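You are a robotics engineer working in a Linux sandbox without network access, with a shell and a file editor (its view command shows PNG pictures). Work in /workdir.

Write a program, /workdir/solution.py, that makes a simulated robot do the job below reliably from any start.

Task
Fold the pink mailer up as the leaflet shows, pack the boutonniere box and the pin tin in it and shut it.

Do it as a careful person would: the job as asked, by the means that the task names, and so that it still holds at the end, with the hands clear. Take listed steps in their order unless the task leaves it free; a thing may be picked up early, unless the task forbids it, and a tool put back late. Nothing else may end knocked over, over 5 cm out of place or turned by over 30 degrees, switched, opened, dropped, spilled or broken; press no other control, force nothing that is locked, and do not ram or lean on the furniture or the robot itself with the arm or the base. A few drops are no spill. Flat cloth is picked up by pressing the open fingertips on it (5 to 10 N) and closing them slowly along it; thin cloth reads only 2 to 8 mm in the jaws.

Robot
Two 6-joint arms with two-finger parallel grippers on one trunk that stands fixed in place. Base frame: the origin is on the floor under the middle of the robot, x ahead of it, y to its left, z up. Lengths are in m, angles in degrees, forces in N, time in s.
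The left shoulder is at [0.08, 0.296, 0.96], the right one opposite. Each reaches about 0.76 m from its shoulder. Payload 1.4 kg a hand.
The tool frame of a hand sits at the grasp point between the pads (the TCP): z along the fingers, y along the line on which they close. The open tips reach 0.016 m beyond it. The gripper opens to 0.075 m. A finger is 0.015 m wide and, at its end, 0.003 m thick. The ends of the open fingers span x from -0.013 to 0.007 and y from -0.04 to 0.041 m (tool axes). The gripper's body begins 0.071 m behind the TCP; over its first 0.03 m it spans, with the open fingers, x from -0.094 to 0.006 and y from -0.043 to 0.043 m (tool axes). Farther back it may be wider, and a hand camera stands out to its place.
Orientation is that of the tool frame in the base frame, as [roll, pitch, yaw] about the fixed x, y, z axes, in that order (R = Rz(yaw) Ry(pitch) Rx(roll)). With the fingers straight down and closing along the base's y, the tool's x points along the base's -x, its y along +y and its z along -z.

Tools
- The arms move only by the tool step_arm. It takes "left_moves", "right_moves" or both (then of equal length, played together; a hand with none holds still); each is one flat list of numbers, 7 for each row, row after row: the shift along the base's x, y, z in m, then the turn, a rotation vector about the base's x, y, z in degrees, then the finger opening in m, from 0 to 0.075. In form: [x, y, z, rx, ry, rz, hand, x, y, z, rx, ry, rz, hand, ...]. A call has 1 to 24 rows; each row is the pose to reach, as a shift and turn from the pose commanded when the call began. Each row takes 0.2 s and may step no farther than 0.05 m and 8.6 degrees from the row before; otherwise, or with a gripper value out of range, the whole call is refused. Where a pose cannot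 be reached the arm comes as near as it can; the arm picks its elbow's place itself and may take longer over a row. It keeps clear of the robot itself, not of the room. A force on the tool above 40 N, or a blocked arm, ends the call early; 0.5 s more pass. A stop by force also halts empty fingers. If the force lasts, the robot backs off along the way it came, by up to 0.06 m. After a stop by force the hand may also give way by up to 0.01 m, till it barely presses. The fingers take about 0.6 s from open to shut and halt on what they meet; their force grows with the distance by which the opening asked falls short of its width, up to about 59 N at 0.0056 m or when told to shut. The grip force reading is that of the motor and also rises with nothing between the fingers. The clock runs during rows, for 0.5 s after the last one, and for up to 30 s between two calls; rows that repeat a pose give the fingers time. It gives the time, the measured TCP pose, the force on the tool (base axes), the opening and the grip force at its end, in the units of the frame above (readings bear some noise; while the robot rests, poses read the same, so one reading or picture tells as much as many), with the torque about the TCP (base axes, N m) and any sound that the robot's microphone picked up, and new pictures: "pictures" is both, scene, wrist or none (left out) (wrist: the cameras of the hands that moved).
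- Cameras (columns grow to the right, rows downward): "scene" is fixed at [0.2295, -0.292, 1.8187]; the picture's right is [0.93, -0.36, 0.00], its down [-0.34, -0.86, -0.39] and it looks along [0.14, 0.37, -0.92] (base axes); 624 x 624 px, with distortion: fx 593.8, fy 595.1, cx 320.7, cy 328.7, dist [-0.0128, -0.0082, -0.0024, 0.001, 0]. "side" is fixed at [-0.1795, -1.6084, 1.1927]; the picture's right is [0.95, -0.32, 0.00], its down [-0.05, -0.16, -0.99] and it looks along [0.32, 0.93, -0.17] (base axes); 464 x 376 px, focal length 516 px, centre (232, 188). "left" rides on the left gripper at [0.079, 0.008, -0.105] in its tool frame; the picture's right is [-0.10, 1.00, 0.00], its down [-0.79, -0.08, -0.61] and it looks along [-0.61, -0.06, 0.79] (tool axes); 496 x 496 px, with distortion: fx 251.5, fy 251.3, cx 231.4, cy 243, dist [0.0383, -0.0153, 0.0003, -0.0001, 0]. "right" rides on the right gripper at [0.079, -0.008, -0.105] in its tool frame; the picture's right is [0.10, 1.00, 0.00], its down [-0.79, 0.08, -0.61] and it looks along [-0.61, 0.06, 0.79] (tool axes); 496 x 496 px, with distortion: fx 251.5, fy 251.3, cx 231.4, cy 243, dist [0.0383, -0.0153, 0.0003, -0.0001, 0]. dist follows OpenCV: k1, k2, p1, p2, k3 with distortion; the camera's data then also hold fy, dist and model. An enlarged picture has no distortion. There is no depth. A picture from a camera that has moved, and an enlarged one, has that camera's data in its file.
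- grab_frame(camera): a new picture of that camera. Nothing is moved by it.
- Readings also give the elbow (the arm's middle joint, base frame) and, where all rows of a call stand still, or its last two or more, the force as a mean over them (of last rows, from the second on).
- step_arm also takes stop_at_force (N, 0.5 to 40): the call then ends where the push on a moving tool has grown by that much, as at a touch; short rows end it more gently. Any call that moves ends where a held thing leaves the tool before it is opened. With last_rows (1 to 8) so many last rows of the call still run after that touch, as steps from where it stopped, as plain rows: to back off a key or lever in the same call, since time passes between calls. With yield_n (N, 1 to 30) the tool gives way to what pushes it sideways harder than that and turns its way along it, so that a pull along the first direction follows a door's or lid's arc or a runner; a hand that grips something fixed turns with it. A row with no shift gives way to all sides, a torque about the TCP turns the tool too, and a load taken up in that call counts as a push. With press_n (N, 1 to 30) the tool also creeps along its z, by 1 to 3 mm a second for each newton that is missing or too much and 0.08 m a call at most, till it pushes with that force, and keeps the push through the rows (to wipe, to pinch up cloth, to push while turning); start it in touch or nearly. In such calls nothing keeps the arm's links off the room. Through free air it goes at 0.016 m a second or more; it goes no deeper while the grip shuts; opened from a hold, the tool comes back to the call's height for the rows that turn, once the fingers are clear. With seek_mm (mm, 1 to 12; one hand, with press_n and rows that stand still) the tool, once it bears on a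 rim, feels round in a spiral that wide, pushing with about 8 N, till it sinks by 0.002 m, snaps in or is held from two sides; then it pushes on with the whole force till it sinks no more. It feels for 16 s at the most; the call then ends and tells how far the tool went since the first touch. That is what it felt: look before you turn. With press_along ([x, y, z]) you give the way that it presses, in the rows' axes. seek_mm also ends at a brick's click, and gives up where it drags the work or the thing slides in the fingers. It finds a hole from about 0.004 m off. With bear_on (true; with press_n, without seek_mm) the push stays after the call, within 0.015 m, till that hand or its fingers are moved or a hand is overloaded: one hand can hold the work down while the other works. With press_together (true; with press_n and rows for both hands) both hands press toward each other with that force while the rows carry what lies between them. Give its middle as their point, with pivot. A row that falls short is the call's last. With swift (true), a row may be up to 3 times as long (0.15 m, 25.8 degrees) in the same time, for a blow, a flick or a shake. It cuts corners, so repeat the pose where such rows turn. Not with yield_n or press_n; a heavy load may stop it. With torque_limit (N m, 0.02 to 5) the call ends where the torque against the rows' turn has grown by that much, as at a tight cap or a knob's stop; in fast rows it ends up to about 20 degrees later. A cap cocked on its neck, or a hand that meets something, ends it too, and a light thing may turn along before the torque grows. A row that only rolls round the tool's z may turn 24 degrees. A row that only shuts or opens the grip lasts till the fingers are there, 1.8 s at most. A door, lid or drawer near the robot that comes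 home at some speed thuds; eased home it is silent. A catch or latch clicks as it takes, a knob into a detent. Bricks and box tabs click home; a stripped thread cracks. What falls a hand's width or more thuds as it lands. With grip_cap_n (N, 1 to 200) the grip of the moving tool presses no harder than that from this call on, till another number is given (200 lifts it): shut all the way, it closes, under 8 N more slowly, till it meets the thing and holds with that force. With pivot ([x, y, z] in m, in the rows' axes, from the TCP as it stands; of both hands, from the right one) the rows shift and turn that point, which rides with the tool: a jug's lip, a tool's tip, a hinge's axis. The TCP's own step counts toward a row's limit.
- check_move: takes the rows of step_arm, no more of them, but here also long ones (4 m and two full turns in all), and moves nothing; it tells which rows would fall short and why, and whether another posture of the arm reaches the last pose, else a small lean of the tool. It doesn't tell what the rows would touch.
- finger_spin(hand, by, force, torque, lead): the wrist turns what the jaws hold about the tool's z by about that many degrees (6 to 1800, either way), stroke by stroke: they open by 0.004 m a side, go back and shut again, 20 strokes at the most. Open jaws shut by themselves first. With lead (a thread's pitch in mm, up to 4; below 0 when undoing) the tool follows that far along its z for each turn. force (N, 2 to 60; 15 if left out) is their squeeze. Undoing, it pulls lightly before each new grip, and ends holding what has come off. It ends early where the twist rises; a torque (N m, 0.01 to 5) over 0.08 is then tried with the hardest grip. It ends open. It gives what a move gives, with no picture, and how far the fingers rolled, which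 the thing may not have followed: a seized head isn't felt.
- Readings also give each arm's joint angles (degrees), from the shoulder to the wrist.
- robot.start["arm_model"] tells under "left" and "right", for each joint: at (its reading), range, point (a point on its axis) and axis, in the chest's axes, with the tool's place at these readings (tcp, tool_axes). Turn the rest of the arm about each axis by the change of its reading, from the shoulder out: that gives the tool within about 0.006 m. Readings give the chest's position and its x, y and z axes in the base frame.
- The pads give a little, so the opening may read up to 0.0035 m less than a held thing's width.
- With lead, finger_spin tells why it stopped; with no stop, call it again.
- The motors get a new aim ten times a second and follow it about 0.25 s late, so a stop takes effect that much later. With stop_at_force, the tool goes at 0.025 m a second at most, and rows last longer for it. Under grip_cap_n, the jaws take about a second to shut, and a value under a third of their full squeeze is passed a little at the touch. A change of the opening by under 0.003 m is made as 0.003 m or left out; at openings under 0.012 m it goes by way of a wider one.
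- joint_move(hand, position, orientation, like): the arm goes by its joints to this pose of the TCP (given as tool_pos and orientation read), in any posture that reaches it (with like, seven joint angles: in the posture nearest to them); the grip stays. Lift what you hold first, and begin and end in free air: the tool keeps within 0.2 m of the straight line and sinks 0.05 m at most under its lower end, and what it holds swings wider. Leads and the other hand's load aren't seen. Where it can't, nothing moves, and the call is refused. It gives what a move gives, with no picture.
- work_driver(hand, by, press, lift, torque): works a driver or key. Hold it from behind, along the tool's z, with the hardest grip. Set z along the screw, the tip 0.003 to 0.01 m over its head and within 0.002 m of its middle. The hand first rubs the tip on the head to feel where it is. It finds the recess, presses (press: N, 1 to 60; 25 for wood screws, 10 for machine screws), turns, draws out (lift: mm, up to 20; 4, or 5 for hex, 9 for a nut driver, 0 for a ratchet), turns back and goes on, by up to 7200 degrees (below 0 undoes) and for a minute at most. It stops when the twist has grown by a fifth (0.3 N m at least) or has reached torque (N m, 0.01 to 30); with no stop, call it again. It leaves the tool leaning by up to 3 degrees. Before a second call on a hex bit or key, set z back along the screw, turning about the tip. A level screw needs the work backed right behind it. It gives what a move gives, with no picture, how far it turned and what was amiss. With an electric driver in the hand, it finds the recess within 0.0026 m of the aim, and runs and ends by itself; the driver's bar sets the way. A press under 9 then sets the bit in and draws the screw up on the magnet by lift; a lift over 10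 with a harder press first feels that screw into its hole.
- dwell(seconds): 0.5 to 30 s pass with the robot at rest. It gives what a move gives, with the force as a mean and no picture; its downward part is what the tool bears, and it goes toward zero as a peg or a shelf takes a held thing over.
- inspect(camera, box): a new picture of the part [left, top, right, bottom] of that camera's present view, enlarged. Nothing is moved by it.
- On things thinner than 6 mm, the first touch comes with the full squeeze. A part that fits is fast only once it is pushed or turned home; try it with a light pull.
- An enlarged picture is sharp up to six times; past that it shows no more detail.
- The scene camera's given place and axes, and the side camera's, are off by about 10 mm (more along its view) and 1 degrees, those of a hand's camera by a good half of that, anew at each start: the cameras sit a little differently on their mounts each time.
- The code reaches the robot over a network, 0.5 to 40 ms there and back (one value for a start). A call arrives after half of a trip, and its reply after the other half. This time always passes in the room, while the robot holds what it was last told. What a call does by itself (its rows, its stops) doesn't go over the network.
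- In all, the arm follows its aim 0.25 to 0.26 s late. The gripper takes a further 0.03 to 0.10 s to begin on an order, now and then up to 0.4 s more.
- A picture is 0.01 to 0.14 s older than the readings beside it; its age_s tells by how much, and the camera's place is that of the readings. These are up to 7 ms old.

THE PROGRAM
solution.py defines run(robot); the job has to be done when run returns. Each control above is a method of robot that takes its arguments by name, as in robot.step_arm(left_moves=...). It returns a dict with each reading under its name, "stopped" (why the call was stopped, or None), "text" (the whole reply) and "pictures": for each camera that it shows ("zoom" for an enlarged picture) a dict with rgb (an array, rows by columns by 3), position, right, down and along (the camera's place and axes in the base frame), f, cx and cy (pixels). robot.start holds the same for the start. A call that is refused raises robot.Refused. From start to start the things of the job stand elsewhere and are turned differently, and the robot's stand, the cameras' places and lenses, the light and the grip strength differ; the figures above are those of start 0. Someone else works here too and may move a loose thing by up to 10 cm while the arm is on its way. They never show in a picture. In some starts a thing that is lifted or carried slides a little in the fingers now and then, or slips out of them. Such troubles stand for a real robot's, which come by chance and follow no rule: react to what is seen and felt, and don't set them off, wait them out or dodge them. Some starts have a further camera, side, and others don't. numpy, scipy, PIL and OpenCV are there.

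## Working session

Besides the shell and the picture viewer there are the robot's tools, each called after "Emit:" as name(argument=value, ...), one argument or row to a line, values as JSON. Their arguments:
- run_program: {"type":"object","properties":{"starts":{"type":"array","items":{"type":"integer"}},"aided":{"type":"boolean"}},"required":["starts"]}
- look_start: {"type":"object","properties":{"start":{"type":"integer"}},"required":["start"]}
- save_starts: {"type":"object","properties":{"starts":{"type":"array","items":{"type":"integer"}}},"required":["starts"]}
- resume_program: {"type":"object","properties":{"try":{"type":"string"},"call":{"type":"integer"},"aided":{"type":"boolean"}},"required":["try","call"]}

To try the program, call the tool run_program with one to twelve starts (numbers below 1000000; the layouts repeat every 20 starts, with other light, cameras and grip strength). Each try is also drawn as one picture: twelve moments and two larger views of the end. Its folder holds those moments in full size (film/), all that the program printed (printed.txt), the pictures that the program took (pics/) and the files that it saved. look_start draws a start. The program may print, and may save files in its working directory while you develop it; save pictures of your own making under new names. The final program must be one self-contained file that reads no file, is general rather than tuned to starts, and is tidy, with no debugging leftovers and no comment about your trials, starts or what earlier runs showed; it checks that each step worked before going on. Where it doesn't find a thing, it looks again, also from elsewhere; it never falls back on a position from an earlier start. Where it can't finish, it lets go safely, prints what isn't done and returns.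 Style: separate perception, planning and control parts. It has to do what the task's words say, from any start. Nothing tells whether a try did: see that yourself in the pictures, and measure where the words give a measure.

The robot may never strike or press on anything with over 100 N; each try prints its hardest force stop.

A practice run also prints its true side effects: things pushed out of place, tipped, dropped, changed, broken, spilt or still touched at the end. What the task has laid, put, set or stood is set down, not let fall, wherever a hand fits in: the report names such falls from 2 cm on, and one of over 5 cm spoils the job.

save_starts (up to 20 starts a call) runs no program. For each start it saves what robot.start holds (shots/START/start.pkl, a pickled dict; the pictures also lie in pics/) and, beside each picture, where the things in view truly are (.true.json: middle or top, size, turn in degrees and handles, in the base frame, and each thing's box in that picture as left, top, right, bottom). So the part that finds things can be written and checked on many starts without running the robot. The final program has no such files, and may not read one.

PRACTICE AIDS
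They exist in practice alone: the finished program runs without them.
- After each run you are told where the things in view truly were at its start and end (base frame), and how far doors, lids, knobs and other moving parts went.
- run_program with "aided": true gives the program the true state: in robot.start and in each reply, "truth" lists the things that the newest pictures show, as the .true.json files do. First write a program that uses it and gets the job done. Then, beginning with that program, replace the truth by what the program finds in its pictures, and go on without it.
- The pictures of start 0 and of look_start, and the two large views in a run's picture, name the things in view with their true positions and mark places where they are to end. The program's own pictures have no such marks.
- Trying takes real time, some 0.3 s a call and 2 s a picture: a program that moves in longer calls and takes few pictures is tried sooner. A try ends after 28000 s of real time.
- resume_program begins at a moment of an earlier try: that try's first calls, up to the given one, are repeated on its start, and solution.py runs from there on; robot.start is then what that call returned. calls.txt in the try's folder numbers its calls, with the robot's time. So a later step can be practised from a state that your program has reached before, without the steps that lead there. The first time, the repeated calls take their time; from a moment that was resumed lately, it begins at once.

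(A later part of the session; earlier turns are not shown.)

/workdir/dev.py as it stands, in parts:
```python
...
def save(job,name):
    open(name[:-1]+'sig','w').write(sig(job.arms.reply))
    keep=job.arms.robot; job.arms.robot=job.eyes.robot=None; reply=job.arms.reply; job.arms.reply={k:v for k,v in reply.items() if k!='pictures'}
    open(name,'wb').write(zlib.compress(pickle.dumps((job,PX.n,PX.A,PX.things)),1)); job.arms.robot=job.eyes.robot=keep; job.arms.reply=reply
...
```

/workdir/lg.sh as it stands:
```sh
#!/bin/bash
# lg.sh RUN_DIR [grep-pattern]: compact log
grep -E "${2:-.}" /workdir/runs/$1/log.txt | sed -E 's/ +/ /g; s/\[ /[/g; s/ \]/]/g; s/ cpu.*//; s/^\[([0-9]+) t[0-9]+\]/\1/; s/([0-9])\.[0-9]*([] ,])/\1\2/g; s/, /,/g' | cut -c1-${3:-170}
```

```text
truly, parts that move: pink mailer left wall top turns from 90 (shut) to 0 (open) degrees: 0 at the start, -1.6 to 98.4 on the way, 80.5 at the end; pink mailer left outer wall turns from 90 (shut) to 0 (open) degrees: -0 at the start, -0.2 to 90.5 on the way, 89.6 at the end; pink mailer left front ear turns from 90 (shut) to 0 (open) degrees: -0 at the start, -27.9 to 155.9 on the way, 89.5 at the end; pink mailer left inner wall turns from 90 (shut) to 0 (open) degrees: 0 at the start, 0 to 110.5 on the way, 98.8 at the end; pink mailer left back ear turns from 90 (shut) to 0 (open) degrees: 0 at the start, -59.5 to 157.6 on the way, 89.5 at the end; pink mailer front wall turns from 90 (shut) to 0 (open) degrees: 0 at the start, 0 to 147 on the way, 89.4 at the end; pink mailer back wall turns from 90 (shut) to 0 (open) degrees: -0 at the start, -0.1 to 145.5 on the way, 91 at the end; pink mailer left lid wing turns from 90 (shut) to 0 (open) degrees: 0 at the start, -33.4 to 155.1 on the way, 92.3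 at the end
ok [397.8 -10.1   0.3] d[-3.6  5.3  0.6] F=89 B=90 L=88(91?) K=87 lFE=90 lBE=90 lO=91 lT=80 lI=99 lW=94 rFE=90 rBE=90 rO=90 rT=80 rI=99 rW=94

start 33: the program ran to its end; ended at 1493 s after 1044 calls; force stops 0; side effects: none; picture: runs/077_start33/film.png
truly, at the start (base frame, m): pink mailer middle [0.394, -0.077, 0.731], turned -64.0 degrees; boutonniere box middle [0.489, -0.34, 0.742], turned 12.0 degrees; pink mailer inside top [0.397, -0.075, 0.733], turned -64.0 degrees; pin tin middle [0.59, 0.391, 0.739], turned -145.0 degrees; pink mailer left inner wall middle [0.308, 0.096, 0.731], turned to 0.0 degrees (shut 90.0, open 0.0); pink mailer left wall top middle [0.324, 0.064, 0.731], turned to 0.0 degrees (shut 90.0, open 0.0); pink mailer left back ear middle [0.423, 0.061, 0.731], turned to 0.0 degrees (shut 90.0, open 0.0); pink mailer left outer wall middle [0.34, 0.032, 0.731], turned to -0.0 degrees (shut 90.0, open 0.0); short cream rose middle [0.386, 0.383, 0.808], turned -90.0 degrees; short cream rose middle [0.296, 0.383, 0.808], turned -90.0 degrees; pink mailer left lid wing middle [0.507, 0.093, 0.731], turned to 0.0 degrees (shut 90.0, open 0.0); pink mailer front wall middle [0.314, -0.116, 0.731], turned to 0.0 degrees (shut 90.0, open 0.0); pink mailer right front ear middle [0.364, -0.214, 0.731], turned to -0.0 degrees (shut 90.0, open 0.0); pink mailer left front ear middle [0.266, -0.017, 0.731], turned to -0.0 degrees (shut 90.0, open 0.0); pink mailer right outer wall middle [0.447, -0.185, 0.731], turned to -0.0 degrees (shut 90.0, open 0.0); pink mailer back wall middle [0.473, -0.037, 0.731], turned to -0.0 degrees (shut 90.0, open 0.0)
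truly, at the end (base frame, m): pink mailer middle [0.403, -0.017, 0.731], turned -89.0 degrees; boutonniere box middle [0.406, -0.048, 0.745], turned 1.0 degrees; pink mailer inside top [0.407, -0.017, 0.733], turned -89.0 degrees; pin tin middle [0.401, 0.012, 0.742], turned 156.0 degrees; short cream rose middle [0.386, 0.383, 0.808], turned -90.0 degrees; pink mailer left wall top middle [0.403, 0.068, 0.797], turned to 80.7 degrees (shut 90.0, open 0.0); pink mailer right wall top middle [0.404, -0.102, 0.797], turned to 80.9 degrees (shut 90.0, open 0.0); short cream rose middle [0.296, 0.383, 0.808], turned -90.0 degrees; pink mailer left outer wall middle [0.402, 0.071, 0.764], turned to 89.6 degrees (shut 90.0, open 0.0); pink mailer right outer wall middle [0.404, -0.106, 0.764], turned to 89.6 degrees (shut 90.0, open 0.0); pink mailer right front ear middle [0.373, -0.102, 0.763], turned to 89.7 degrees (shut 90.0, open 0.0); pink mailer left front ear middle [0.371, 0.068, 0.763], turned to 89.5 degrees (shut 90.0, open 0.0); pink mailer left lid wing middle [0.403, 0.059, 0.771], turned to 91.3 degrees (shut 90.0, open 0.0); pink mailer left inner wall middle [0.403, 0.064, 0.766], turned to 98.6 degrees (shut 90.0, open 0.0); pink mailer right inner wall middle [0.404, -0.098, 0.766], turned to 98.4 degrees (shut 90.0, open 0.0); pink mailer right lid wing middle [0.405, -0.093, 0.771], turned to 92.2 degrees (shut 90.0, open 0.0)
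truly, parts that move: pink mailer left inner wall turns from 90 (shut) to 0 (open) degrees: 0 at the start, 0 to 109.7 on the way, 98.6 at the end; pink mailer left wall top turns from 90 (shut) to 0 (open) degrees: 0 at the start, -1.5 to 99.1 on the way, 80.7 at the end; pink mailer left back ear turns from 90 (shut) to 0 (open) degrees: 0 at the start, -53.3 to 159 on the way, 89.5 at the end; pink mailer left outer wall turns from 90 (shut) to 0 (open) degrees: -0 at the start, -0.2 to 90.5 on the way, 89.6 at the end; pink mailer left lid wing turns from 90 (shut) to 0 (open) degrees: 0 at the start, -31.5 to 154.8 on the way, 91.3 at the end; pink mailer front wall turns from 90 (shut) to 0 (open) degrees: 0 at the start, 0 to 141.5 on the way, 89.3 at the end; pink mailer right front ear turns from 90 (shut) to 0 (open) degrees: -0 at the start, -13.5 to 154.9 on the way, 89.7 at the end; pink mailer left front ear turns from 90 (shut) to 0 (open) degrees: -0 at the start, -13.5 to 154.1 on the way, 89.5 at the end
ok [400.7  -9.2   1.7] d[-2.5  8.   1.3] F=90 B=90 L=88(90?) K=90 lFE=90 lBE=90 lO=90 lT=80 lI=99 lW=93 rFE=90 rBE=90 rO=90 rT=80 rI=99 rW=93

start 39: the program ran to its end; ended at 1627 s after 1133 calls; force stops 0; side effects: none; picture: runs/077_start39/film.png
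truly, at the start (base frame, m): pink mailer middle [0.387, 0.118, 0.731], turned -123.0 degrees; boutonniere box middle [0.55, -0.2, 0.742], turned -56.0 degrees; pink mailer inside top [0.39, 0.116, 0.733], turned -123.0 degrees; pin tin middle [0.375, 0.327, 0.739], turned 10.0 degrees; pink mailer front wall middle [0.313, 0.167, 0.731], turned to 0.0 degrees (shut 90.0, open 0.0); pink mailer right front ear middle [0.253, 0.075, 0.731], turned to -0.0 degrees (shut 90.0, open 0.0); pink mailer left front ear middle [0.374, 0.259, 0.731], turned to -0.0 degrees (shut 90.0, open 0.0); pink mailer right outer wall middle [0.321, 0.017, 0.731], turned to -0.0 degrees (shut 90.0, open 0.0); pink mailer left outer wall middle [0.453, 0.22, 0.731], turned to -0.0 degrees (shut 90.0, open 0.0); pink mailer right wall top middle [0.301, -0.013, 0.731], turned to 0.0 degrees (shut 90.0, open 0.0); pink mailer left wall top middle [0.473, 0.25, 0.731], turned to 0.0 degrees (shut 90.0, open 0.0); pink mailer back wall middle [0.462, 0.07, 0.731], turned to -0.0 degrees (shut 90.0, open 0.0); short cream rose middle [0.296, 0.483, 0.808], turned -90.0 degrees; pink mailer right inner wall middle [0.282, -0.042, 0.731], turned to 0.0 degrees (shut 90.0, open 0.0); pink mailer right back ear middle [0.4, -0.022, 0.731], turned to 0.0 degrees (shut 90.0, open 0.0); pink mailer left inner wall middle [0.492, 0.279, 0.731], turned to 0.0 degrees (shut 90.0, open 0.0)
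truly, at the end (base frame, m): pink mailer middle [0.394, -0.012, 0.731], turned -88.0 degrees; boutonniere box middle [0.399, -0.043, 0.745], turned 2.0 degrees; pink mailer inside top [0.398, -0.012, 0.733], turned -88.0 degrees; pin tin middle [0.395, 0.015, 0.742], turned -28.0 degrees; pink mailer right wall top middle [0.397, -0.097, 0.797], turned to 81.1 degrees (shut 90.0, open 0.0); pink mailer left wall top middle [0.392, 0.073, 0.797], turned to 80.8 degrees (shut 90.0, open 0.0); pink mailer right outer wall middle [0.397, -0.1, 0.764], turned to 89.6 degrees (shut 90.0, open 0.0); pink mailer right front ear middle [0.365, -0.098, 0.763], turned to 89.7 degrees (shut 90.0, open 0.0); pink mailer left outer wall middle [0.392, 0.077, 0.764], turned to 89.6 degrees (shut 90.0, open 0.0); pink mailer right inner wall middle [0.397, -0.093, 0.766], turned to 98.2 degrees (shut 90.0, open 0.0); pink mailer right lid wing middle [0.398, -0.088, 0.77], turned to 91.6 degrees (shut 90.0, open 0.0); pink mailer left front ear middle [0.36, 0.072, 0.763], turned to 89.5 degrees (shut 90.0, open 0.0); pink mailer left inner wall middle [0.392, 0.07, 0.766], turned to 98.4 degrees (shut 90.0, open 0.0); pink mailer left lid wing middle [0.394, 0.064, 0.77], turned to 92.6 degrees (shut 90.0, open 0.0); pink mailer left back ear middle [0.423, 0.074, 0.762], turned to 89.5 degrees (shut 90.0, open 0.0); pink mailer right back ear middle [0.427, -0.096, 0.762], turned to 89.8 degrees (shut 90.0, open 0.0)
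truly, parts that move: pink mailer front wall turns from 90 (shut) to 0 (open) degrees: 0 at the start, 0 to 144.5 on the way, 89.3 at the end; pink mailer right front ear turns from 90 (shut) to 0 (open) degrees: -0 at the start, -22.3 to 154.5 on the way, 89.7 at the end; pink mailer left front ear turns from 90 (shut) to 0 (open) degrees: -0 at the start, -36.3 to 155.7 on the way, 89.5 at the end; pink mailer right outer wall turns from 90 (shut) to 0 (open) degrees: -0 at the start, -0.1 to 90.5 on the way, 89.6 at the end; pink mailer left outer wall turns from 90 (shut) to 0 (open) degrees: -0 at the start, -0.1 to 91.1 on the way, 89.6 at the end; pink mailer right wall top turns from 90 (shut) to 0 (open) degrees: 0 at the start, -1.1 to 98.9 on the way, 81.1 at the end; pink mailer left wall top turns from 90 (shut) to 0 (open) degrees: 0 at the start, -1.4 to 97.6 on the way, 80.8 at the end; pink mailer back wall turns from 90 (shut) to 0 (open) degrees: -0 at the start, -0.2 to 145.4 on the way, 91.1 at the end
ok [399.8 -11.    2.4] d[5.4 0.7 0.7] F=90 B=89(91?) L=89(91?) K=90(88?) lFE=90 lBE=90 lO=90 lT=80 lI=99 lW=93 rFE=90 rBE=90 rO=90 rT=80 rI=99 rW=93

start 22: the program ran to its end; ended at 1588 s after 1090 calls; force stops 0; side effects: none; picture: runs/077_start22/film.png
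truly, at the start (base frame, m): pink mailer middle [0.298, 0.032, 0.731], turned -97.0 degrees; boutonniere box middle [0.458, -0.185, 0.742], turned -48.0 degrees; pink mailer inside top [0.302, 0.031, 0.733], turned -97.0 degrees; pin tin middle [0.448, 0.316, 0.739], turned 1.0 degrees; pink mailer left wall top middle [0.318, 0.188, 0.731], turned to 0.0 degrees (shut 90.0, open 0.0); pink mailer left outer wall middle [0.313, 0.152, 0.731], turned to -0.0 degrees (shut 90.0, open 0.0); pink mailer left inner wall middle [0.322, 0.223, 0.731], turned to 0.0 degrees (shut 90.0, open 0.0); pink mailer left back ear middle [0.399, 0.13, 0.731], turned to 0.0 degrees (shut 90.0, open 0.0); pink mailer left front ear middle [0.225, 0.152, 0.731], turned to -0.0 degrees (shut 90.0, open 0.0); pink mailer left lid wing middle [0.486, 0.11, 0.731], turned to 0.0 degrees (shut 90.0, open 0.0); pink mailer back wall middle [0.387, 0.021, 0.731], turned to -0.0 degrees (shut 90.0, open 0.0); pink mailer front wall middle [0.21, 0.043, 0.731], turned to 0.0 degrees (shut 90.0, open 0.0); pink mailer lid middle [0.473, 0.01, 0.731], turned to -0.0 degrees (shut 90.0, open 0.0); short cream rose middle [0.286, 0.483, 0.808], turned -90.0 degrees; pink mailer right back ear middle [0.372, -0.088, 0.731], turned to 0.0 degrees (shut 90.0, open 0.0); pink mailer tuck flap middle [0.556, 0.0, 0.731], turned to -0.0 degrees (shut 90.0, open 0.0)
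truly, at the end (base frame, m): pink mailer middle [0.395, -0.014, 0.731], turned -89.0 degrees; boutonniere box middle [0.399, -0.044, 0.745], turned 3.0 degrees; pink mailer inside top [0.399, -0.014, 0.733], turned -89.0 degrees; pin tin middle [0.394, 0.014, 0.742], turned -9.0 degrees; pink mailer right wall top middle [0.396, -0.099, 0.797], turned to 80.8 degrees (shut 90.0, open 0.0); pink mailer left wall top middle [0.393, 0.071, 0.797], turned to 80.8 degrees (shut 90.0, open 0.0); pink mailer right outer wall middle [0.397, -0.102, 0.764], turned to 89.6 degrees (shut 90.0, open 0.0); pink mailer left outer wall middle [0.393, 0.075, 0.764], turned to 89.6 degrees (shut 90.0, open 0.0); pink mailer right front ear middle [0.365, -0.1, 0.763], turned to 89.6 degrees (shut 90.0, open 0.0); pink mailer right inner wall middle [0.396, -0.095, 0.766], turned to 98.5 degrees (shut 90.0, open 0.0); pink mailer right lid wing middle [0.398, -0.09, 0.77], turned to 91.9 degrees (shut 90.0, open 0.0); pink mailer left inner wall middle [0.393, 0.067, 0.766], turned to 98.5 degrees (shut 90.0, open 0.0); pink mailer left front ear middle [0.361, 0.07, 0.763], turned to 89.5 degrees (shut 90.0, open 0.0); pink mailer left lid wing middle [0.394, 0.062, 0.77], turned to 92.0 degrees (shut 90.0, open 0.0); pink mailer right back ear middle [0.427, -0.098, 0.762], turned to 89.5 degrees (shut 90.0, open 0.0); pink mailer left back ear middle [0.424, 0.072, 0.762], turned to 89.5 degrees (shut 90.0, open 0.0)
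truly, parts that move: pink mailer left wall top turns from 90 (shut) to 0 (open) degrees: 0 at the start, -1.8 to 97.8 on the way, 80.8 at the end; pink mailer left outer wall turns from 90 (shut) to 0 (open) degrees: -0 at the start, -0.1 to 90.7 on the way, 89.6 at the end; pink mailer left inner wall turns from 90 (shut) to 0 (open) degrees: 0 at the start, 0 to 110.4 on the way, 98.5 at the end; pink mailer left back ear turns from 90 (shut) to 0 (open) degrees: 0 at the start, -48.1 to 156.7 on the way, 89.5 at the end; pink mailer left front ear turns from 90 (shut) to 0 (open) degrees: -0 at the start, -25 to 154.2 on the way, 89.5 at the end; pink mailer left lid wing turns from 90 (shut) to 0 (open) degrees: 0 at the start, 0 to 154.4 on the way, 92 at the end; pink mailer back wall turns from 90 (shut) to 0 (open) degrees: -0 at the start, -0.2 to 145.3 on the way, 91 at the end; pink mailer front wall turns from 90 (shut) to 0 (open) degrees: 0 at the start, 0 to 145.5 on the way, 89.4 at the end
ok [395.6 -11.1   1.7] d[0.8 2.8 0.6] F=89 B=90 L=87(91?) K=88 lFE=90 lBE=90 lO=91 lT=80 lI=99 lW=93 rFE=90 rBE=90 rO=90 rT=80 rI=99 rW=93

start 27: the program ran to its end; ended at 1466 s after 1056 calls; force stops 1, the hardest at 40 N; side effects: none; picture: runs/077_start27/film.png
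truly, at the start (base frame, m): pink mailer middle [0.299, 0.095, 0.731], turned -115.0 degrees; boutonniere box middle [0.369, -0.146, 0.742], turned -133.0 degrees; pink mailer inside top [0.302, 0.094, 0.733], turned -115.0 degrees; pin tin middle [0.532, 0.373, 0.739], turned -102.0 degrees; short red rose middle [0.246, 0.609, 0.808], turned -90.0 degrees; short cream rose middle [0.246, 0.533, 0.808], turned -90.0 degrees; short red rose middle [0.336, 0.609, 0.808], turned -90.0 degrees; short cream rose middle [0.336, 0.533, 0.808], turned -90.0 degrees; rose rack middle [0.29, 0.572, 0.755], turned -90.0 degrees; tube cap middle [0.29, 0.733, 0.736], turned -90.0 degrees; tube cap middle [0.29, 0.793, 0.736], turned -90.0 degrees; hat box middle [0.47, 0.822, 0.779], turned -90.0 degrees; pink mailer left inner wall middle [0.381, 0.269, 0.731], turned to 0.0 degrees (shut 90.0, open 0.0); pink mailer left front ear middle [0.266, 0.232, 0.731], turned to -0.0 degrees (shut 90.0, open 0.0); pink mailer left wall top middle [0.366, 0.237, 0.731], turned to 0.0 degrees (shut 90.0, open 0.0); pink mailer right lid wing middle [0.415, -0.071, 0.731], turned to 0.0 degrees (shut 90.0, open 0.0)
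truly, at the end (base frame, m): pink mailer middle [0.395, 0.026, 0.731], turned -89.0 degrees; boutonniere box middle [0.395, -0.005, 0.745], turned -179.0 degrees; pink mailer inside top [0.399, 0.026, 0.733], turned -89.0 degrees; pin tin middle [0.395, 0.053, 0.742], turned -101.0 degrees; pink mailer right wall top middle [0.396, -0.059, 0.797], turned to 81.0 degrees (shut 90.0, open 0.0); pink mailer left wall top middle [0.394, 0.111, 0.797], turned to 80.6 degrees (shut 90.0, open 0.0); pink mailer right outer wall middle [0.397, -0.063, 0.764], turned to 89.7 degrees (shut 90.0, open 0.0); pink mailer left outer wall middle [0.394, 0.114, 0.764], turned to 89.6 degrees (shut 90.0, open 0.0); pink mailer right inner wall middle [0.396, -0.056, 0.766], turned to 98.3 degrees (shut 90.0, open 0.0); pink mailer right lid wing middle [0.398, -0.05, 0.77], turned to 92.0 degrees (shut 90.0, open 0.0); pink mailer left front ear middle [0.362, 0.11, 0.763], turned to 89.5 degrees (shut 90.0, open 0.0); pink mailer left inner wall middle [0.394, 0.107, 0.766], turned to 98.6 degrees (shut 90.0, open 0.0); pink mailer left lid wing middle [0.395, 0.102, 0.77], turned to 91.0 degrees (shut 90.0, open 0.0); pink mailer right back ear middle [0.427, -0.059, 0.762], turned to 89.8 degrees (shut 90.0, open 0.0); pink mailer left back ear middle [0.425, 0.111, 0.762], turned to 89.5 degrees (shut 90.0, open 0.0); pink mailer lid middle [0.396, 0.026, 0.794], turned to 91.3 degrees (shut 90.0, open 0.0)
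truly, parts that move: pink mailer left inner wall turns from 90 (shut) to 0 (open) degrees: 0 at the start, -0.1 to 110.3 on the way, 98.6 at the end; pink mailer left front ear turns from 90 (shut) to 0 (open) degrees: -0 at the start, -22.6 to 154.1 on the way, 89.5 at the end; pink mailer left wall top turns from 90 (shut) to 0 (open) degrees: 0 at the start, 0 to 99.5 on the way, 80.6 at the end; pink mailer right lid wing turns from 90 (shut) to 0 (open) degrees: 0 at the start, 0 to 154.4 on the way, 92 at the end; pink mailer left outer wall turns from 90 (shut) to 0 (open) degrees: -0 at the start, -0.2 to 90.5 on the way, 89.6 at the end; pink mailer left back ear turns from 90 (shut) to 0 (open) degrees: 0 at the start, -49.1 to 155.9 on the way, 89.5 at the end; pink mailer back wall turns from 90 (shut) to 0 (open) degrees: -0 at the start, -0.1 to 145.3 on the way, 91 at the end; pink mailer front wall turns from 90 (shut) to 0 (open) degrees: 0 at the start, 0 to 144.6 on the way, 89.4 at the end
ok [398.5  27.8   1.1] d[3.4 2.1 0.3] F=90 B=90 L=89(91?) K=86(88?) lFE=90 lBE=90 lO=90 lT=80 lI=99 lW=91 rFE=90 rBE=90 rO=91 rT=80 rI=99 rW=93

start 28: the program ran to its end; ended at 1515 s after 1063 calls; force stops 0; side effects: none; picture: runs/077_start28/film.png
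truly, at the start (base frame, m): pink mailer middle [0.296, -0.077, 0.731], turned -93.0 degrees; boutonniere box middle [0.446, -0.294, 0.742], turned 90.0 degrees; pink mailer inside top [0.3, -0.077, 0.733], turned -93.0 degrees; pin tin middle [0.502, 0.304, 0.739], turned -19.0 degrees; short red rose middle [0.286, 0.459, 0.808], turned -90.0 degrees; short cream rose middle [0.286, 0.383, 0.808], turned -90.0 degrees; short red rose middle [0.196, 0.459, 0.808], turned -90.0 degrees; short cream rose middle [0.196, 0.383, 0.808], turned -90.0 degrees; rose rack middle [0.24, 0.422, 0.755], turned -90.0 degrees; tube cap middle [0.24, 0.582, 0.736], turned -90.0 degrees; hat box middle [0.42, 0.672, 0.779], turned -90.0 degrees; tube cap middle [0.24, 0.642, 0.736], turned -90.0 degrees; pink mailer right inner wall middle [0.286, -0.269, 0.731], turned to 0.0 degrees (shut 90.0, open 0.0); leaflet middle [0.659, 0.672, 0.863], turned -90.0 degrees; pink mailer right wall top middle [0.288, -0.233, 0.731], turned to 0.0 degrees (shut 90.0, open 0.0); pink mailer right outer wall middle [0.29, -0.198, 0.731], turned to -0.0 degrees (shut 90.0, open 0.0)
truly, at the end (base frame, m): pink mailer middle [0.405, -0.019, 0.731], turned -90.0 degrees; boutonniere box middle [0.409, -0.049, 0.745], turned 1.0 degrees; pink mailer inside top [0.409, -0.019, 0.733], turned -90.0 degrees; pin tin middle [0.406, 0.009, 0.742], turned 2.0 degrees; pink mailer right wall top middle [0.405, -0.104, 0.797], turned to 81.2 degrees (shut 90.0, open 0.0); pink mailer left wall top middle [0.405, 0.066, 0.797], turned to 80.5 degrees (shut 90.0, open 0.0); short cream rose middle [0.286, 0.383, 0.808], turned -90.0 degrees; pink mailer right outer wall middle [0.405, -0.107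, 0.764], turned to 89.7 degrees (shut 90.0, open 0.0); pink mailer right front ear middle [0.373, -0.104, 0.763], turned to 89.9 degrees (shut 90.0, open 0.0); pink mailer right inner wall middle [0.405, -0.1, 0.766], turned to 98.1 degrees (shut 90.0, open 0.0); pink mailer right lid wing middle [0.406, -0.095, 0.771], turned to 92.2 degrees (shut 90.0, open 0.0); pink mailer left outer wall middle [0.405, 0.07, 0.764], turned to 89.6 degrees (shut 90.0, open 0.0); pink mailer left front ear middle [0.373, 0.066, 0.763], turned to 89.5 degrees (shut 90.0, open 0.0); pink mailer left inner wall middle [0.405, 0.063, 0.766], turned to 98.8 degrees (shut 90.0, open 0.0); pink mailer left lid wing middle [0.406, 0.057, 0.771], turned to 92.3 degrees (shut 90.0, open 0.0); pink mailer right back ear middle [0.436, -0.104, 0.762], turned to 90.0 degrees (shut 90.0, open 0.0)
truly, parts that move: pink mailer right inner wall turns from 90 (shut) to 0 (open) degrees: 0 at the start, 0 to 110.4 on the way, 98.1 at the end; pink mailer right wall top turns from 90 (shut) to 0 (open) degrees: 0 at the start, -1.9 to 95.3 on the way, 81.2 at the end; pink mailer right outer wall turns from 90 (shut) to 0 (open) degrees: -0 at the start, -0.1 to 91.3 on the way, 89.7 at the end; pink mailer right back ear turns from 90 (shut) to 0 (open) degrees: 0 at the start, -51.7 to 156.9 on the way, 90 at the end; pink mailer left inner wall turns from 90 (shut) to 0 (open) degrees: 0 at the start, 0 to 110.4 on the way, 98.8 at the end; pink mailer right lid wing turns from 90 (shut) to 0 (open) degrees: 0 at the start, 0 to 154.6 on the way, 92.2 at the end; pink mailer back wall turns from 90 (shut) to 0 (open) degrees: -0 at the start, -0.1 to 145.4 on the way, 91 at the end; pink mailer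 left wall top turns from 90 (shut) to 0 (open) degrees: 0 at the start, -1.4 to 99.3 on the way, 80.5 at the end
ok [402.2 -12.3   0.7] d[-2.8  6.4  0.7] F=89 B=90 L=88(91?) K=86(89?) lFE=90 lBE=90 lO=90 lT=80 lI=99 lW=93 rFE=90 rBE=90 rO=90 rT=80 rI=99 rW=93

start 32: the program ran to its end; ended at 144 s after 96 calls; force stops 0; side effects: none; picture: runs/077_start32/film.png
truly, at the start (base frame, m): pink mailer middle [0.422, 0.149, 0.731], turned -115.0 degrees; boutonniere box middle [0.515, -0.144, 0.742], turned 11.0 degrees; pink mailer inside top [0.426, 0.147, 0.733], turned -115.0 degrees; pin tin middle [0.456, 0.414, 0.739], turned 99.0 degrees; short red rose middle [0.346, 0.559, 0.808], turned -90.0 degrees; short cream rose middle [0.346, 0.483, 0.808], turned -90.0 degrees; short red rose middle [0.436, 0.559, 0.808], turned -90.0 degrees; short cream rose middle [0.436, 0.483, 0.808], turned -90.0 degrees; rose rack middle [0.39, 0.522, 0.755], turned -90.0 degrees; tube cap middle [0.39, 0.682, 0.736], turned -90.0 degrees; tube cap middle [0.39, 0.742, 0.736], turned -90.0 degrees; pink mailer left front ear middle [0.389, 0.286, 0.731], turned to -0.0 degrees (shut 90.0, open 0.0); hat box middle [0.57, 0.772, 0.779], turned -90.0 degrees; pink mailer left inner wall middle [0.503, 0.323, 0.731], turned to 0.0 degrees (shut 90.0, open 0.0); pink mailer left wall top middle [0.488, 0.291, 0.731], turned to 0.0 degrees (shut 90.0, open 0.0)
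truly, at the end (base frame, m): pink mailer middle [0.375, -0.007, 0.732], turned -89.0 degrees; boutonniere box middle [0.57, -0.232, 0.742], turned 1.0 degrees; pink mailer inside top [0.379, -0.007, 0.733], turned -89.0 degrees; pin tin middle [0.456, 0.414, 0.739], turned 99.0 degrees; pink mailer right inner wall middle [0.377, -0.196, 0.745], turned to 24.9 degrees (shut 90.0, open 0.0); pink mailer left inner wall middle [0.373, 0.185, 0.732], turned to 0.0 degrees (shut 90.0, open 0.0); pink mailer right wall top middle [0.376, -0.164, 0.732], turned to 0.6 degrees (shut 90.0, open 0.0); pink mailer left wall top middle [0.373, 0.149, 0.732], turned to 0.0 degrees (shut 90.0, open 0.0); pink mailer right outer wall middle [0.376, -0.128, 0.732], turned to -0.0 degrees (shut 90.0, open 0.0); pink mailer left outer wall middle [0.374, 0.114, 0.732], turned to 0.0 degrees (shut 90.0, open 0.0); pink mailer left back ear middle [0.461, 0.103, 0.732], turned to 0.1 degrees (shut 90.0, open 0.0); pink mailer right back ear middle [0.464, -0.117, 0.732], turned to 0.0 degrees (shut 90.0, open 0.0); pink mailer right front ear middle [0.288, -0.118, 0.732], turned to 0.1 degrees (shut 90.0, open 0.0); pink mailer left front ear middle [0.286, 0.102, 0.732], turned to 0.1 degrees (shut 90.0, open 0.0); short cream rose middle [0.346, 0.483, 0.808], turned -90.0 degrees; short cream rose middle [0.436, 0.483, 0.808], turned -90.0 degrees
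truly, parts that move: pink mailer left front ear turns from 90 (shut) to 0 (open) degrees: -0 at the start, -0 to 0.1 on the way, 0.1 at the end; pink mailer left inner wall turns from 90 (shut) to 0 (open) degrees: 0 at the start, 0 to 0 on the way, 0 at the end; pink mailer left wall top turns from 90 (shut) to 0 (open) degrees: 0 at the start, 0 to 0 on the way, 0 at the end; pink mailer front wall turns from 90 (shut) to 0 (open) degrees: 0 at the start, 0 to 0.1 on the way, 0.1 at the end; pink mailer left outer wall turns from 90 (shut) to 0 (open) degrees: -0 at the start, -0 to 0.1 on the way, 0 at the end; pink mailer right front ear turns from 90 (shut) to 0 (open) degrees: -0 at the start, -0 to 0.1 on the way, 0.1 at the end; pink mailer right outer wall turns from 90 (shut) to 0 (open) degrees: -0 at the start, -0.1 to 1.6 on the way, -0 at the end; pink mailer back wall turns from 90 (shut) to 0 (open) degrees: -0 at the start, -0.1 to -0 on the way, -0.1 at the end
UNFINISHED slide the mailer before the robot the pin tin is out of reach

start 34: the program ran to its end; ended at 1463 s after 993 calls; force stops 0; side effects: none; picture: runs/077_start34/film.png
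truly, at the start (base frame, m): pink mailer middle [0.443, 0.188, 0.731], turned -91.0 degrees; boutonniere box middle [0.59, -0.098, 0.742], turned 175.0 degrees; pink mailer inside top [0.447, 0.188, 0.733], turned -91.0 degrees; pin tin middle [0.621, 0.407, 0.739], turned -133.0 degrees; short red rose middle [0.346, 0.609, 0.808], turned -90.0 degrees; short cream rose middle [0.346, 0.533, 0.808], turned -90.0 degrees; short red rose middle [0.436, 0.609, 0.808], turned -90.0 degrees; short cream rose middle [0.436, 0.533, 0.808], turned -90.0 degrees; rose rack middle [0.39, 0.572, 0.755], turned -90.0 degrees; tube cap middle [0.39, 0.732, 0.736], turned -90.0 degrees; tube cap middle [0.39, 0.792, 0.736], turned -90.0 degrees; pink mailer left inner wall middle [0.445, 0.38, 0.731], turned to 0.0 degrees (shut 90.0, open 0.0); pink mailer left front ear middle [0.357, 0.299, 0.731], turned to -0.0 degrees (shut 90.0, open 0.0); pink mailer left wall top middle [0.445, 0.345, 0.731], turned to 0.0 degrees (shut 90.0, open 0.0); pink mailer left outer wall middle [0.444, 0.309, 0.731], turned to -0.0 degrees (shut 90.0, open 0.0); hat box middle [0.57, 0.822, 0.779], turned -90.0 degrees
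truly, at the end (base frame, m): pink mailer middle [0.401, 0.022, 0.731], turned -89.0 degrees; boutonniere box middle [0.406, -0.009, 0.745], turned -178.0 degrees; pink mailer inside top [0.405, 0.022, 0.733], turned -89.0 degrees; pin tin middle [0.403, 0.05, 0.742], turned -133.0 degrees; pink mailer right wall top middle [0.403, -0.063, 0.796], turned to 93.9 degrees (shut 90.0, open 0.0); pink mailer left wall top middle [0.4, 0.107, 0.797], turned to 80.5 degrees (shut 90.0, open 0.0); pink mailer right outer wall middle [0.403, -0.066, 0.764], turned to 89.6 degrees (shut 90.0, open 0.0); pink mailer right front ear middle [0.372, -0.064, 0.763], turned to 89.5 degrees (shut 90.0, open 0.0); pink mailer right lid wing middle [0.404, -0.054, 0.771], turned to 91.6 degrees (shut 90.0, open 0.0); pink mailer right inner wall middle [0.403, -0.059, 0.764], turned to 85.4 degrees (shut 90.0, open 0.0); pink mailer left outer wall middle [0.399, 0.111, 0.764], turned to 89.6 degrees (shut 90.0, open 0.0); pink mailer right back ear middle [0.434, -0.062, 0.762], turned to 89.5 degrees (shut 90.0, open 0.0); pink mailer left front ear middle [0.368, 0.107, 0.763], turned to 89.5 degrees (shut 90.0, open 0.0); pink mailer left inner wall middle [0.4, 0.104, 0.766], turned to 98.7 degrees (shut 90.0, open 0.0); pink mailer left lid wing middle [0.401, 0.099, 0.771], turned to 91.1 degrees (shut 90.0, open 0.0); pink mailer left back ear middle [0.43, 0.108, 0.762], turned to 89.5 degrees (shut 90.0, open 0.0)
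truly, parts that move: pink mailer left inner wall turns from 90 (shut) to 0 (open) degrees: 0 at the start, 0 to 110.4 on the way, 98.7 at the end; pink mailer left front ear turns from 90 (shut) to 0 (open) degrees: -0 at the start, -25.2 to 154.9 on the way, 89.5 at the end; pink mailer left wall top turns from 90 (shut) to 0 (open) degrees: 0 at the start, -1.4 to 98.9 on the way, 80.5 at the end; pink mailer left outer wall turns from 90 (shut) to 0 (open) degrees: -0 at the start, -0.3 to 90.5 on the way, 89.6 at the end; pink mailer front wall turns from 90 (shut) to 0 (open) degrees: 0 at the start, 0 to 145.5 on the way, 89.3 at the end; pink mailer right front ear turns from 90 (shut) to 0 (open) degrees: -0 at the start, -25.2 to 152.7 on the way, 89.5 at the end; pink mailer right outer wall turns from 90 (shut) to 0 (open) degrees: -0 at the start, -0.1 to 90.7 on the way, 89.6 at the end; pink mailer back wall turns from 90 (shut) to 0 (open) degrees: -0 at the start, -0.1 to 145.4 on the way, 91.1 at the end
ok [399.2  22.2   0.4] d[-2.1 -0.1 -0.8] F=89 B=90 L=88(90?) K=88 lFE=90 lBE=90 lO=90 lT=80 lI=99 lW=92 rFE=90 rBE=90 rO=90 rT=80(94!) rI=99(85!) rW=93

start 36: the program ran to its end; ended at 1544 s after 1083 calls; force stops 0; side effects: none; picture: runs/077_start36/film.png
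truly, at the start (base frame, m): pink mailer middle [0.337, 0.03, 0.731], turned -81.0 degrees; boutonniere box middle [0.492, -0.272, 0.742], turned -147.0 degrees; pink mailer inside top [0.341, 0.03, 0.733], turned -81.0 degrees; pin tin middle [0.476, 0.327, 0.739], turned -133.0 degrees; short cream rose middle [0.336, 0.383, 0.808], turned -90.0 degrees; short cream rose middle [0.246, 0.383, 0.808], turned -90.0 degrees; pink mailer left inner wall middle [0.307, 0.219, 0.731], turned to 0.0 degrees (shut 90.0, open 0.0); pink mailer left wall top middle [0.312, 0.185, 0.731], turned to 0.0 degrees (shut 90.0, open 0.0); pink mailer left outer wall middle [0.318, 0.149, 0.731], turned to -0.0 degrees (shut 90.0, open 0.0); pink mailer left back ear middle [0.406, 0.152, 0.731], turned to 0.0 degrees (shut 90.0, open 0.0); short red rose middle [0.336, 0.459, 0.808], turned -90.0 degrees; pink mailer left front ear middle [0.233, 0.125, 0.731], turned to -0.0 degrees (shut 90.0, open 0.0); pink mailer left lid wing middle [0.496, 0.157, 0.731], turned to 0.0 degrees (shut 90.0, open 0.0); rose rack middle [0.29, 0.422, 0.755], turned -90.0 degrees; pink mailer back wall middle [0.425, 0.044, 0.731], turned to -0.0 degrees (shut 90.0, open 0.0); pink mailer front wall middle [0.249, 0.016, 0.731], turned to 0.0 degrees (shut 90.0, open 0.0)
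truly, at the end (base frame, m): pink mailer middle [0.417, -0.013, 0.732], turned -89.0 degrees; boutonniere box middle [0.421, -0.043, 0.745], turned -176.0 degrees; pink mailer inside top [0.421, -0.013, 0.733], turned -89.0 degrees; pin tin middle [0.416, 0.016, 0.742], turned -33.0 degrees; short cream rose middle [0.336, 0.383, 0.808], turned -90.0 degrees; pink mailer right wall top middle [0.419, -0.099, 0.796], turned to 94.9 degrees (shut 90.0, open 0.0); pink mailer left wall top middle [0.416, 0.072, 0.797], turned to 80.9 degrees (shut 90.0, open 0.0); pink mailer right outer wall middle [0.419, -0.102, 0.764], turned to 89.6 degrees (shut 90.0, open 0.0); pink mailer right front ear middle [0.387, -0.099, 0.763], turned to 89.5 degrees (shut 90.0, open 0.0); pink mailer right inner wall middle [0.419, -0.095, 0.764], turned to 85.3 degrees (shut 90.0, open 0.0); pink mailer right lid wing middle [0.42, -0.089, 0.77], turned to 92.3 degrees (shut 90.0, open 0.0); pink mailer right back ear middle [0.45, -0.098, 0.762], turned to 89.5 degrees (shut 90.0, open 0.0); pink mailer left outer wall middle [0.416, 0.075, 0.764], turned to 89.6 degrees (shut 90.0, open 0.0); short cream rose middle [0.246, 0.383, 0.808], turned -90.0 degrees; pink mailer left front ear middle [0.384, 0.071, 0.763], turned to 89.5 degrees (shut 90.0, open 0.0); pink mailer left inner wall middle [0.416, 0.068, 0.766], turned to 98.4 degrees (shut 90.0, open 0.0)
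truly, parts that move: pink mailer left inner wall turns from 90 (shut) to 0 (open) degrees: 0 at the start, -0.1 to 110.4 on the way, 98.4 at the end; pink mailer left wall top turns from 90 (shut) to 0 (open) degrees: 0 at the start, -1.3 to 98.2 on the way, 80.9 at the end; pink mailer left outer wall turns from 90 (shut) to 0 (open) degrees: -0 at the start, -0.1 to 90.5 on the way, 89.6 at the end; pink mailer left back ear turns from 90 (shut) to 0 (open) degrees: 0 at the start, -47.3 to 158.2 on the way, 90 at the end; pink mailer left front ear turns from 90 (shut) to 0 (open) degrees: -0 at the start, -16.9 to 153.7 on the way, 89.5 at the end; pink mailer left lid wing turns from 90 (shut) to 0 (open) degrees: 0 at the start, -34.2 to 154 on the way, 91.8 at the end; pink mailer back wall turns from 90 (shut) to 0 (open) degrees: -0 at the start, -0.2 to 145.1 on the way, 91.1 at the end; pink mailer front wall turns from 90 (shut) to 0 (open) degrees: 0 at the start, 0 to 142.5 on the way, 89.3 at the end
ok [402.2 -18.2   0.3] d[-15.2  -4.9  -0.7] F=89 B=90 L=88(91?) K=86(88?) lFE=90 lBE=90 lO=90 lT=80 lI=99 lW=93 rFE=90 rBE=90 rO=90 rT=80(95!) rI=99(85!) rW=93

start 37: the program ran to its end; ended at 1580 s after 1094 calls; force stops 0; side effects: none; picture: runs/077_start37/film.png
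truly, at the start (base frame, m): pink mailer middle [0.244, 0.007, 0.731], turned -79.0 degrees; boutonniere box middle [0.454, -0.172, 0.742], turned -43.0 degrees; pink mailer inside top [0.247, 0.008, 0.733], turned -79.0 degrees; pin tin middle [0.478, 0.308, 0.739], turned 52.0 degrees; pink mailer left lid wing middle [0.398, 0.14, 0.731], turned to 0.0 degrees (shut 90.0, open 0.0); pink mailer left back ear middle [0.309, 0.132, 0.731], turned to 0.0 degrees (shut 90.0, open 0.0); short cream rose middle [0.286, 0.433, 0.808], turned -90.0 degrees; pink mailer lid middle [0.417, 0.041, 0.731], turned to -0.0 degrees (shut 90.0, open 0.0); pink mailer left wall top middle [0.214, 0.162, 0.731], turned to 0.0 degrees (shut 90.0, open 0.0); pink mailer left inner wall middle [0.207, 0.196, 0.731], turned to 0.0 degrees (shut 90.0, open 0.0); pink mailer left outer wall middle [0.221, 0.126, 0.731], turned to -0.0 degrees (shut 90.0, open 0.0); pink mailer tuck flap middle [0.499, 0.056, 0.731], turned to -0.0 degrees (shut 90.0, open 0.0); pink mailer back wall middle [0.331, 0.024, 0.731], turned to -0.0 degrees (shut 90.0, open 0.0); short cream rose middle [0.196, 0.433, 0.808], turned -90.0 degrees; short red rose middle [0.286, 0.509, 0.808], turned -90.0 degrees; pink mailer right lid wing middle [0.436, -0.059, 0.731], turned to 0.0 degrees (shut 90.0, open 0.0)
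truly, at the end (base frame, m): pink mailer middle [0.407, -0.018, 0.731], turned -91.0 degrees; boutonniere box middle [0.41, -0.048, 0.745], turned 1.0 degrees; pink mailer inside top [0.411, -0.018, 0.733], turned -91.0 degrees; pin tin middle [0.41, 0.011, 0.742], turned 33.0 degrees; pink mailer right wall top middle [0.406, -0.103, 0.797], turned to 80.9 degrees (shut 90.0, open 0.0); pink mailer left wall top middle [0.409, 0.067, 0.797], turned to 80.5 degrees (shut 90.0, open 0.0); pink mailer right outer wall middle [0.406, -0.106, 0.764], turned to 89.7 degrees (shut 90.0, open 0.0); pink mailer left outer wall middle [0.409, 0.071, 0.764], turned to 89.6 degrees (shut 90.0, open 0.0); pink mailer right front ear middle [0.375, -0.102, 0.763], turned to 89.9 degrees (shut 90.0, open 0.0); pink mailer left front ear middle [0.377, 0.068, 0.763], turned to 89.5 degrees (shut 90.0, open 0.0); pink mailer right inner wall middle [0.406, -0.099, 0.766], turned to 98.4 degrees (shut 90.0, open 0.0); pink mailer right lid wing middle [0.408, -0.095, 0.77], turned to 90.8 degrees (shut 90.0, open 0.0); pink mailer left inner wall middle [0.408, 0.063, 0.766], turned to 98.8 degrees (shut 90.0, open 0.0); pink mailer left lid wing middle [0.41, 0.059, 0.77], turned to 91.0 degrees (shut 90.0, open 0.0); pink mailer right back ear middle [0.437, -0.103, 0.762], turned to 90.0 degrees (shut 90.0, open 0.0); pink mailer left back ear middle [0.439, 0.067, 0.762], turned to 89.5 degrees (shut 90.0, open 0.0)
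truly, parts that move: pink mailer left lid wing turns from 90 (shut) to 0 (open) degrees: 0 at the start, -32.2 to 156.4 on the way, 91 at the end; pink mailer left back ear turns from 90 (shut) to 0 (open) degrees: 0 at the start, -49.4 to 157.6 on the way, 89.5 at the end; pink mailer lid turns from 90 (shut) to 0 (open) degrees: -0 at the start, -9.3 to 91.3 on the way, 91.2 at the end; pink mailer left wall top turns from 90 (shut) to 0 (open) degrees: 0 at the start, -1.6 to 98.2 on the way, 80.5 at the end; pink mailer left inner wall turns from 90 (shut) to 0 (open) degrees: 0 at the start, -0.1 to 110.2 on the way, 98.8 at the end; pink mailer left outer wall turns from 90 (shut) to 0 (open) degrees: -0 at the start, -0.2 to 90.5 on the way, 89.6 at the end; pink mailer tuck flap turns from 90 (shut) to 0 (open) degrees: -0 at the start, -3.8 to 127.5 on the way, 88.4 at the end; pink mailer back wall turns from 90 (shut) to 0 (open) degrees: -0 at the start, -0.1 to 145.2 on the way, 91 at the end
ok [400.7 -10.2   0.6] d[-6.5  7.7  1.5] F=89 B=90 L=88(91?) K=87(88?) lFE=90 lBE=90 lO=90 lT=80 lI=99 lW=92 rFE=90 rBE=90 rO=90 rT=80 rI=99 rW=91
```

```bash
cd /workdir; ./lg.sh 077_start32 "" 150 | tail -32; for s in 34 36; do echo == $s; ./lg.sh 077_start$s "heard|rT=80\(9|=====|latch" 130 | awk '/===== 7/{p=1} p' | sed -E 's/ [lr](FE|BE|O)=[0-9]+(\([0-9?!]+\))?//g' | head -40; done
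```

```text
0 ===== 0 find the mailer
3 look survey s [98] [436 141 -24] d[14 -7 0]
11 find survey bou None [511 -146 11] true [515 -144 11 12]
11 find survey pin None [457 409 0] true [456 414 99 9]
14 look survey slr [98,100,99] [420 145 -25] d[-1 -3 -0]
14 ===== 1 slide the mailer before the robot
18 find position>park>pick bou right [510 -146 10] true [515 -144 11 12]
25 jaws position>park>pick r 30 15 -> 45 
33 jaws position>park>set_down r 54 200 -> 54 
38 look prise>act>approach l [75] [419 145 -25] d[-2 -3 -0]
49 touch position>prise>act l [0 -153 4] tip [-0 -153 5] F [-0,1,7]
58 look position>prise sl [98,78] [419 147 -25] d[-3 -2 -0] rI=13
61 look prise>act>approach l [76] [419 147 -25] d[-3 -3 -0] rI=13
66 touch position>prise>act l [0 -153 4] tip [-0 -154 5] F [0,-0,7]
75 look position>prise sl [99,88] [419 146 -25] d[-3 -2 -0] rI=26
79 look drag>scoop>approach r [81] [419 147 -25] d[-3 -2 -0] rI=26
84 jaws position>drag>scoop r 0 25 -> 2 
86 look position>drag s [99] [372 -4 -1] d[-4 -2 -0] rT=0(4) rI=38(33)
88 look position>drag s [99] [370 -10 -0] d[-4 -2 -0] rT=0(4) rI=39(34)
89 jaws position>drag r 8 200 -> 8 
94 look position>drag slr [99,99,99] [370 -9 0] d[-4 -2 -0] rI=26
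95 find position bou None [563 -233 0] true [570 -232 1 12]
95 find position pin None [357 519 0] true [456 414 99 9]
96 UNFINISHED the pin tin is out of reach
== 34
441 ===== 7 fold in the other ears and roll the first side wall
612 NOTE stopped in row 1 (right hand): the held thing left the tool; the commanded pose is now the measured stopped in row 1 (rig
616 jaws side_wall>roll>latch r 2 9 -> 14 
618 jaws side_wall>roll>latch r 2 35 -> 9 
619 jaws side_wall>roll>latch r 15 200 -> 15 
621 jaws side_wall>roll>latch r 2 9 -> 9 
625 NOTE heard: click,click side_wall>roll>latch
628 jaws side_wall>roll>latch r 18 200 -> 17 
637 ===== 8 roll the second side wall
734 NOTE stopped in row 1 (left hand): the held thing left the tool; the commanded pose is now the measured o stopped in row 1 (le
738 jaws side_wall>roll>latch l 2 9 -> 9 
743 NOTE heard: click,click side_wall>roll>latch
745 jaws side_wall>roll>latch l 18 200 -> 17 
754 ===== 9 pack the boutonniere box
777 ===== 10 pack the pin tin
798 ===== 11 fold in the lid's wings
892 ===== 12 tuck in and shut the lid
985 look shut>check_swing sl [76,58] [399 24 1] d[-1 -0 -1] F=89 B=90 L=88(90) K=88 lT=80 lI=99 lW=92 r
993 look shut slr [76,60,60] [399 22 0] d[-2 -0 -0] F=89 B=90 L=88(90?) K=88 lT=80 lI=99 lW=92 r
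== 36
528 ===== 7 fold in the other ears and roll the first side wall
706 jaws side_wall>roll>latch r 2 9 -> 18 
709 jaws side_wall>roll>latch r 2 35 -> 9 
710 jaws side_wall>roll>latch r 15 200 -> 15 
712 jaws side_wall>roll>latch r 2 9 -> 9 
717 NOTE heard: click,click side_wall>roll>latch
719 jaws side_wall>roll>latch r 18 200 -> 17 
728 ===== 8 roll the second side wall
830 jaws side_wall>roll>latch l 2 9 -> 18 
832 jaws side_wall>roll>latch l 2 35 -> 12 
834 jaws side_wall>roll>latch l 2 55 -> 9 
835 jaws side_wall>roll>latch l 15 200 -> 15 
837 jaws side_wall>roll>latch l 2 9 -> 9 
841 NOTE heard: click,click side_wall>roll>latch
844 jaws side_wall>roll>latch l 18 200 -> 17 
853 ===== 9 pack the boutonniere box
874 ===== 10 pack the pin tin
896 ===== 11 fold in the lid's wings
988 ===== 12 tuck in and shut the lid
1075 look shut>check_swing sl [80,44] [402 -14 1] d[-15 -5 -0] F=89 B=90 L=88(91) K=86(88) lT=80 lI=99 lW=93 r
1083 look shut slr [79,49,60] [402 -18 0] d[-15 -4 -0] F=89 B=90 L=88(91?) K=86(88?) lT=80 lI=99 lW=93 
```

View /workdir/runs/077_start36/film.png

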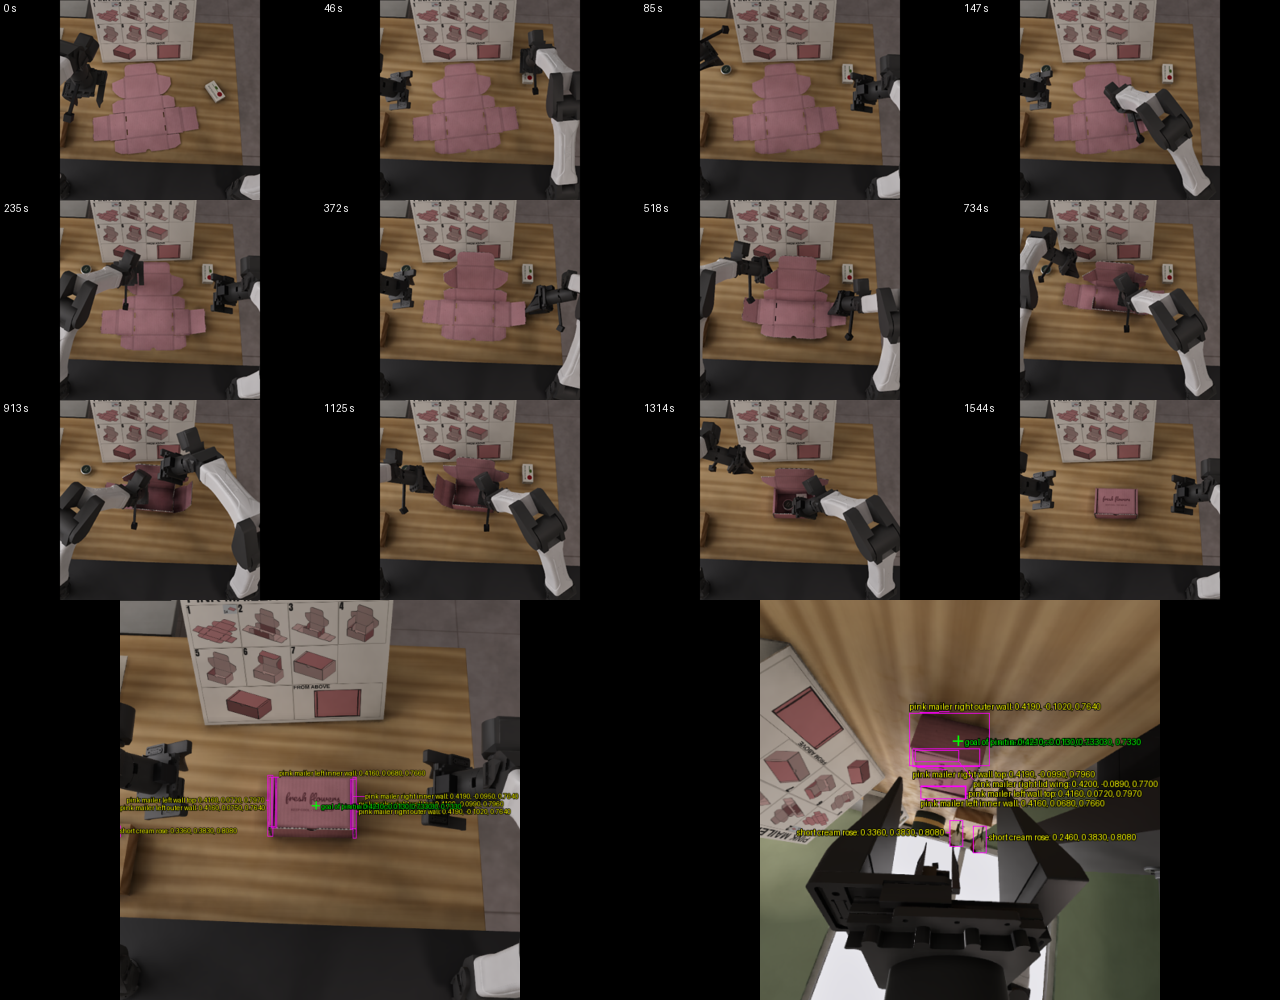

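```bash
cd /workdir; ls runs/077_start32/pics | tail -5; cat > t_g.py <<'E'
from dv import *
import json,glob
from PIL import Image
f=sorted(glob.glob('/workdir/runs/077_start32/pics/*scene*.png'))[-1]; print(f)
im=Image.open(f).crop((0,100,312,412)).resize((624,624)); im.save('v/a.png')
E
python3 t_g.py; sed -n 1,40p t_tin.py
```

```text
113_zoom.png
114_zoom.json
114_zoom.png
115_scene.json
115_scene.png
/workdir/runs/077_start32/pics/115_scene.png
from dv import *
import b_percept as B
rep={'left_orientation':[0,0,0],'left_joint angles':[0]*7,'left_tool_pos':[0,0,0],'left_width':.075}
for f,c in [('runs/070_start5/pics/889_left',(287,394)),('runs/070_start6/pics/044_left',(477,454)),('runs/070_start12/pics/050_left',(462,402)),('runs/070_start12/pics/059_left',(462,402)),('runs/070_start4/pics/863_left',(562,340))]:
    p=json.load(open(f+'.json')); p['rgb']=np.array(Image.open(f+'.png').convert('RGB')); v=View('left',p,rep)
    print(f,find_thing(v,TIN,c,(60,60)),c, 'elsewhere',find_thing(v,TIN,(c[0]+10,c[1]-110),(45,45)),find_thing(v,TIN,(c[0]+110,c[1]),(45,45)),find_thing(v,TIN,(c[0],c[1]+110),(45,45)))
```

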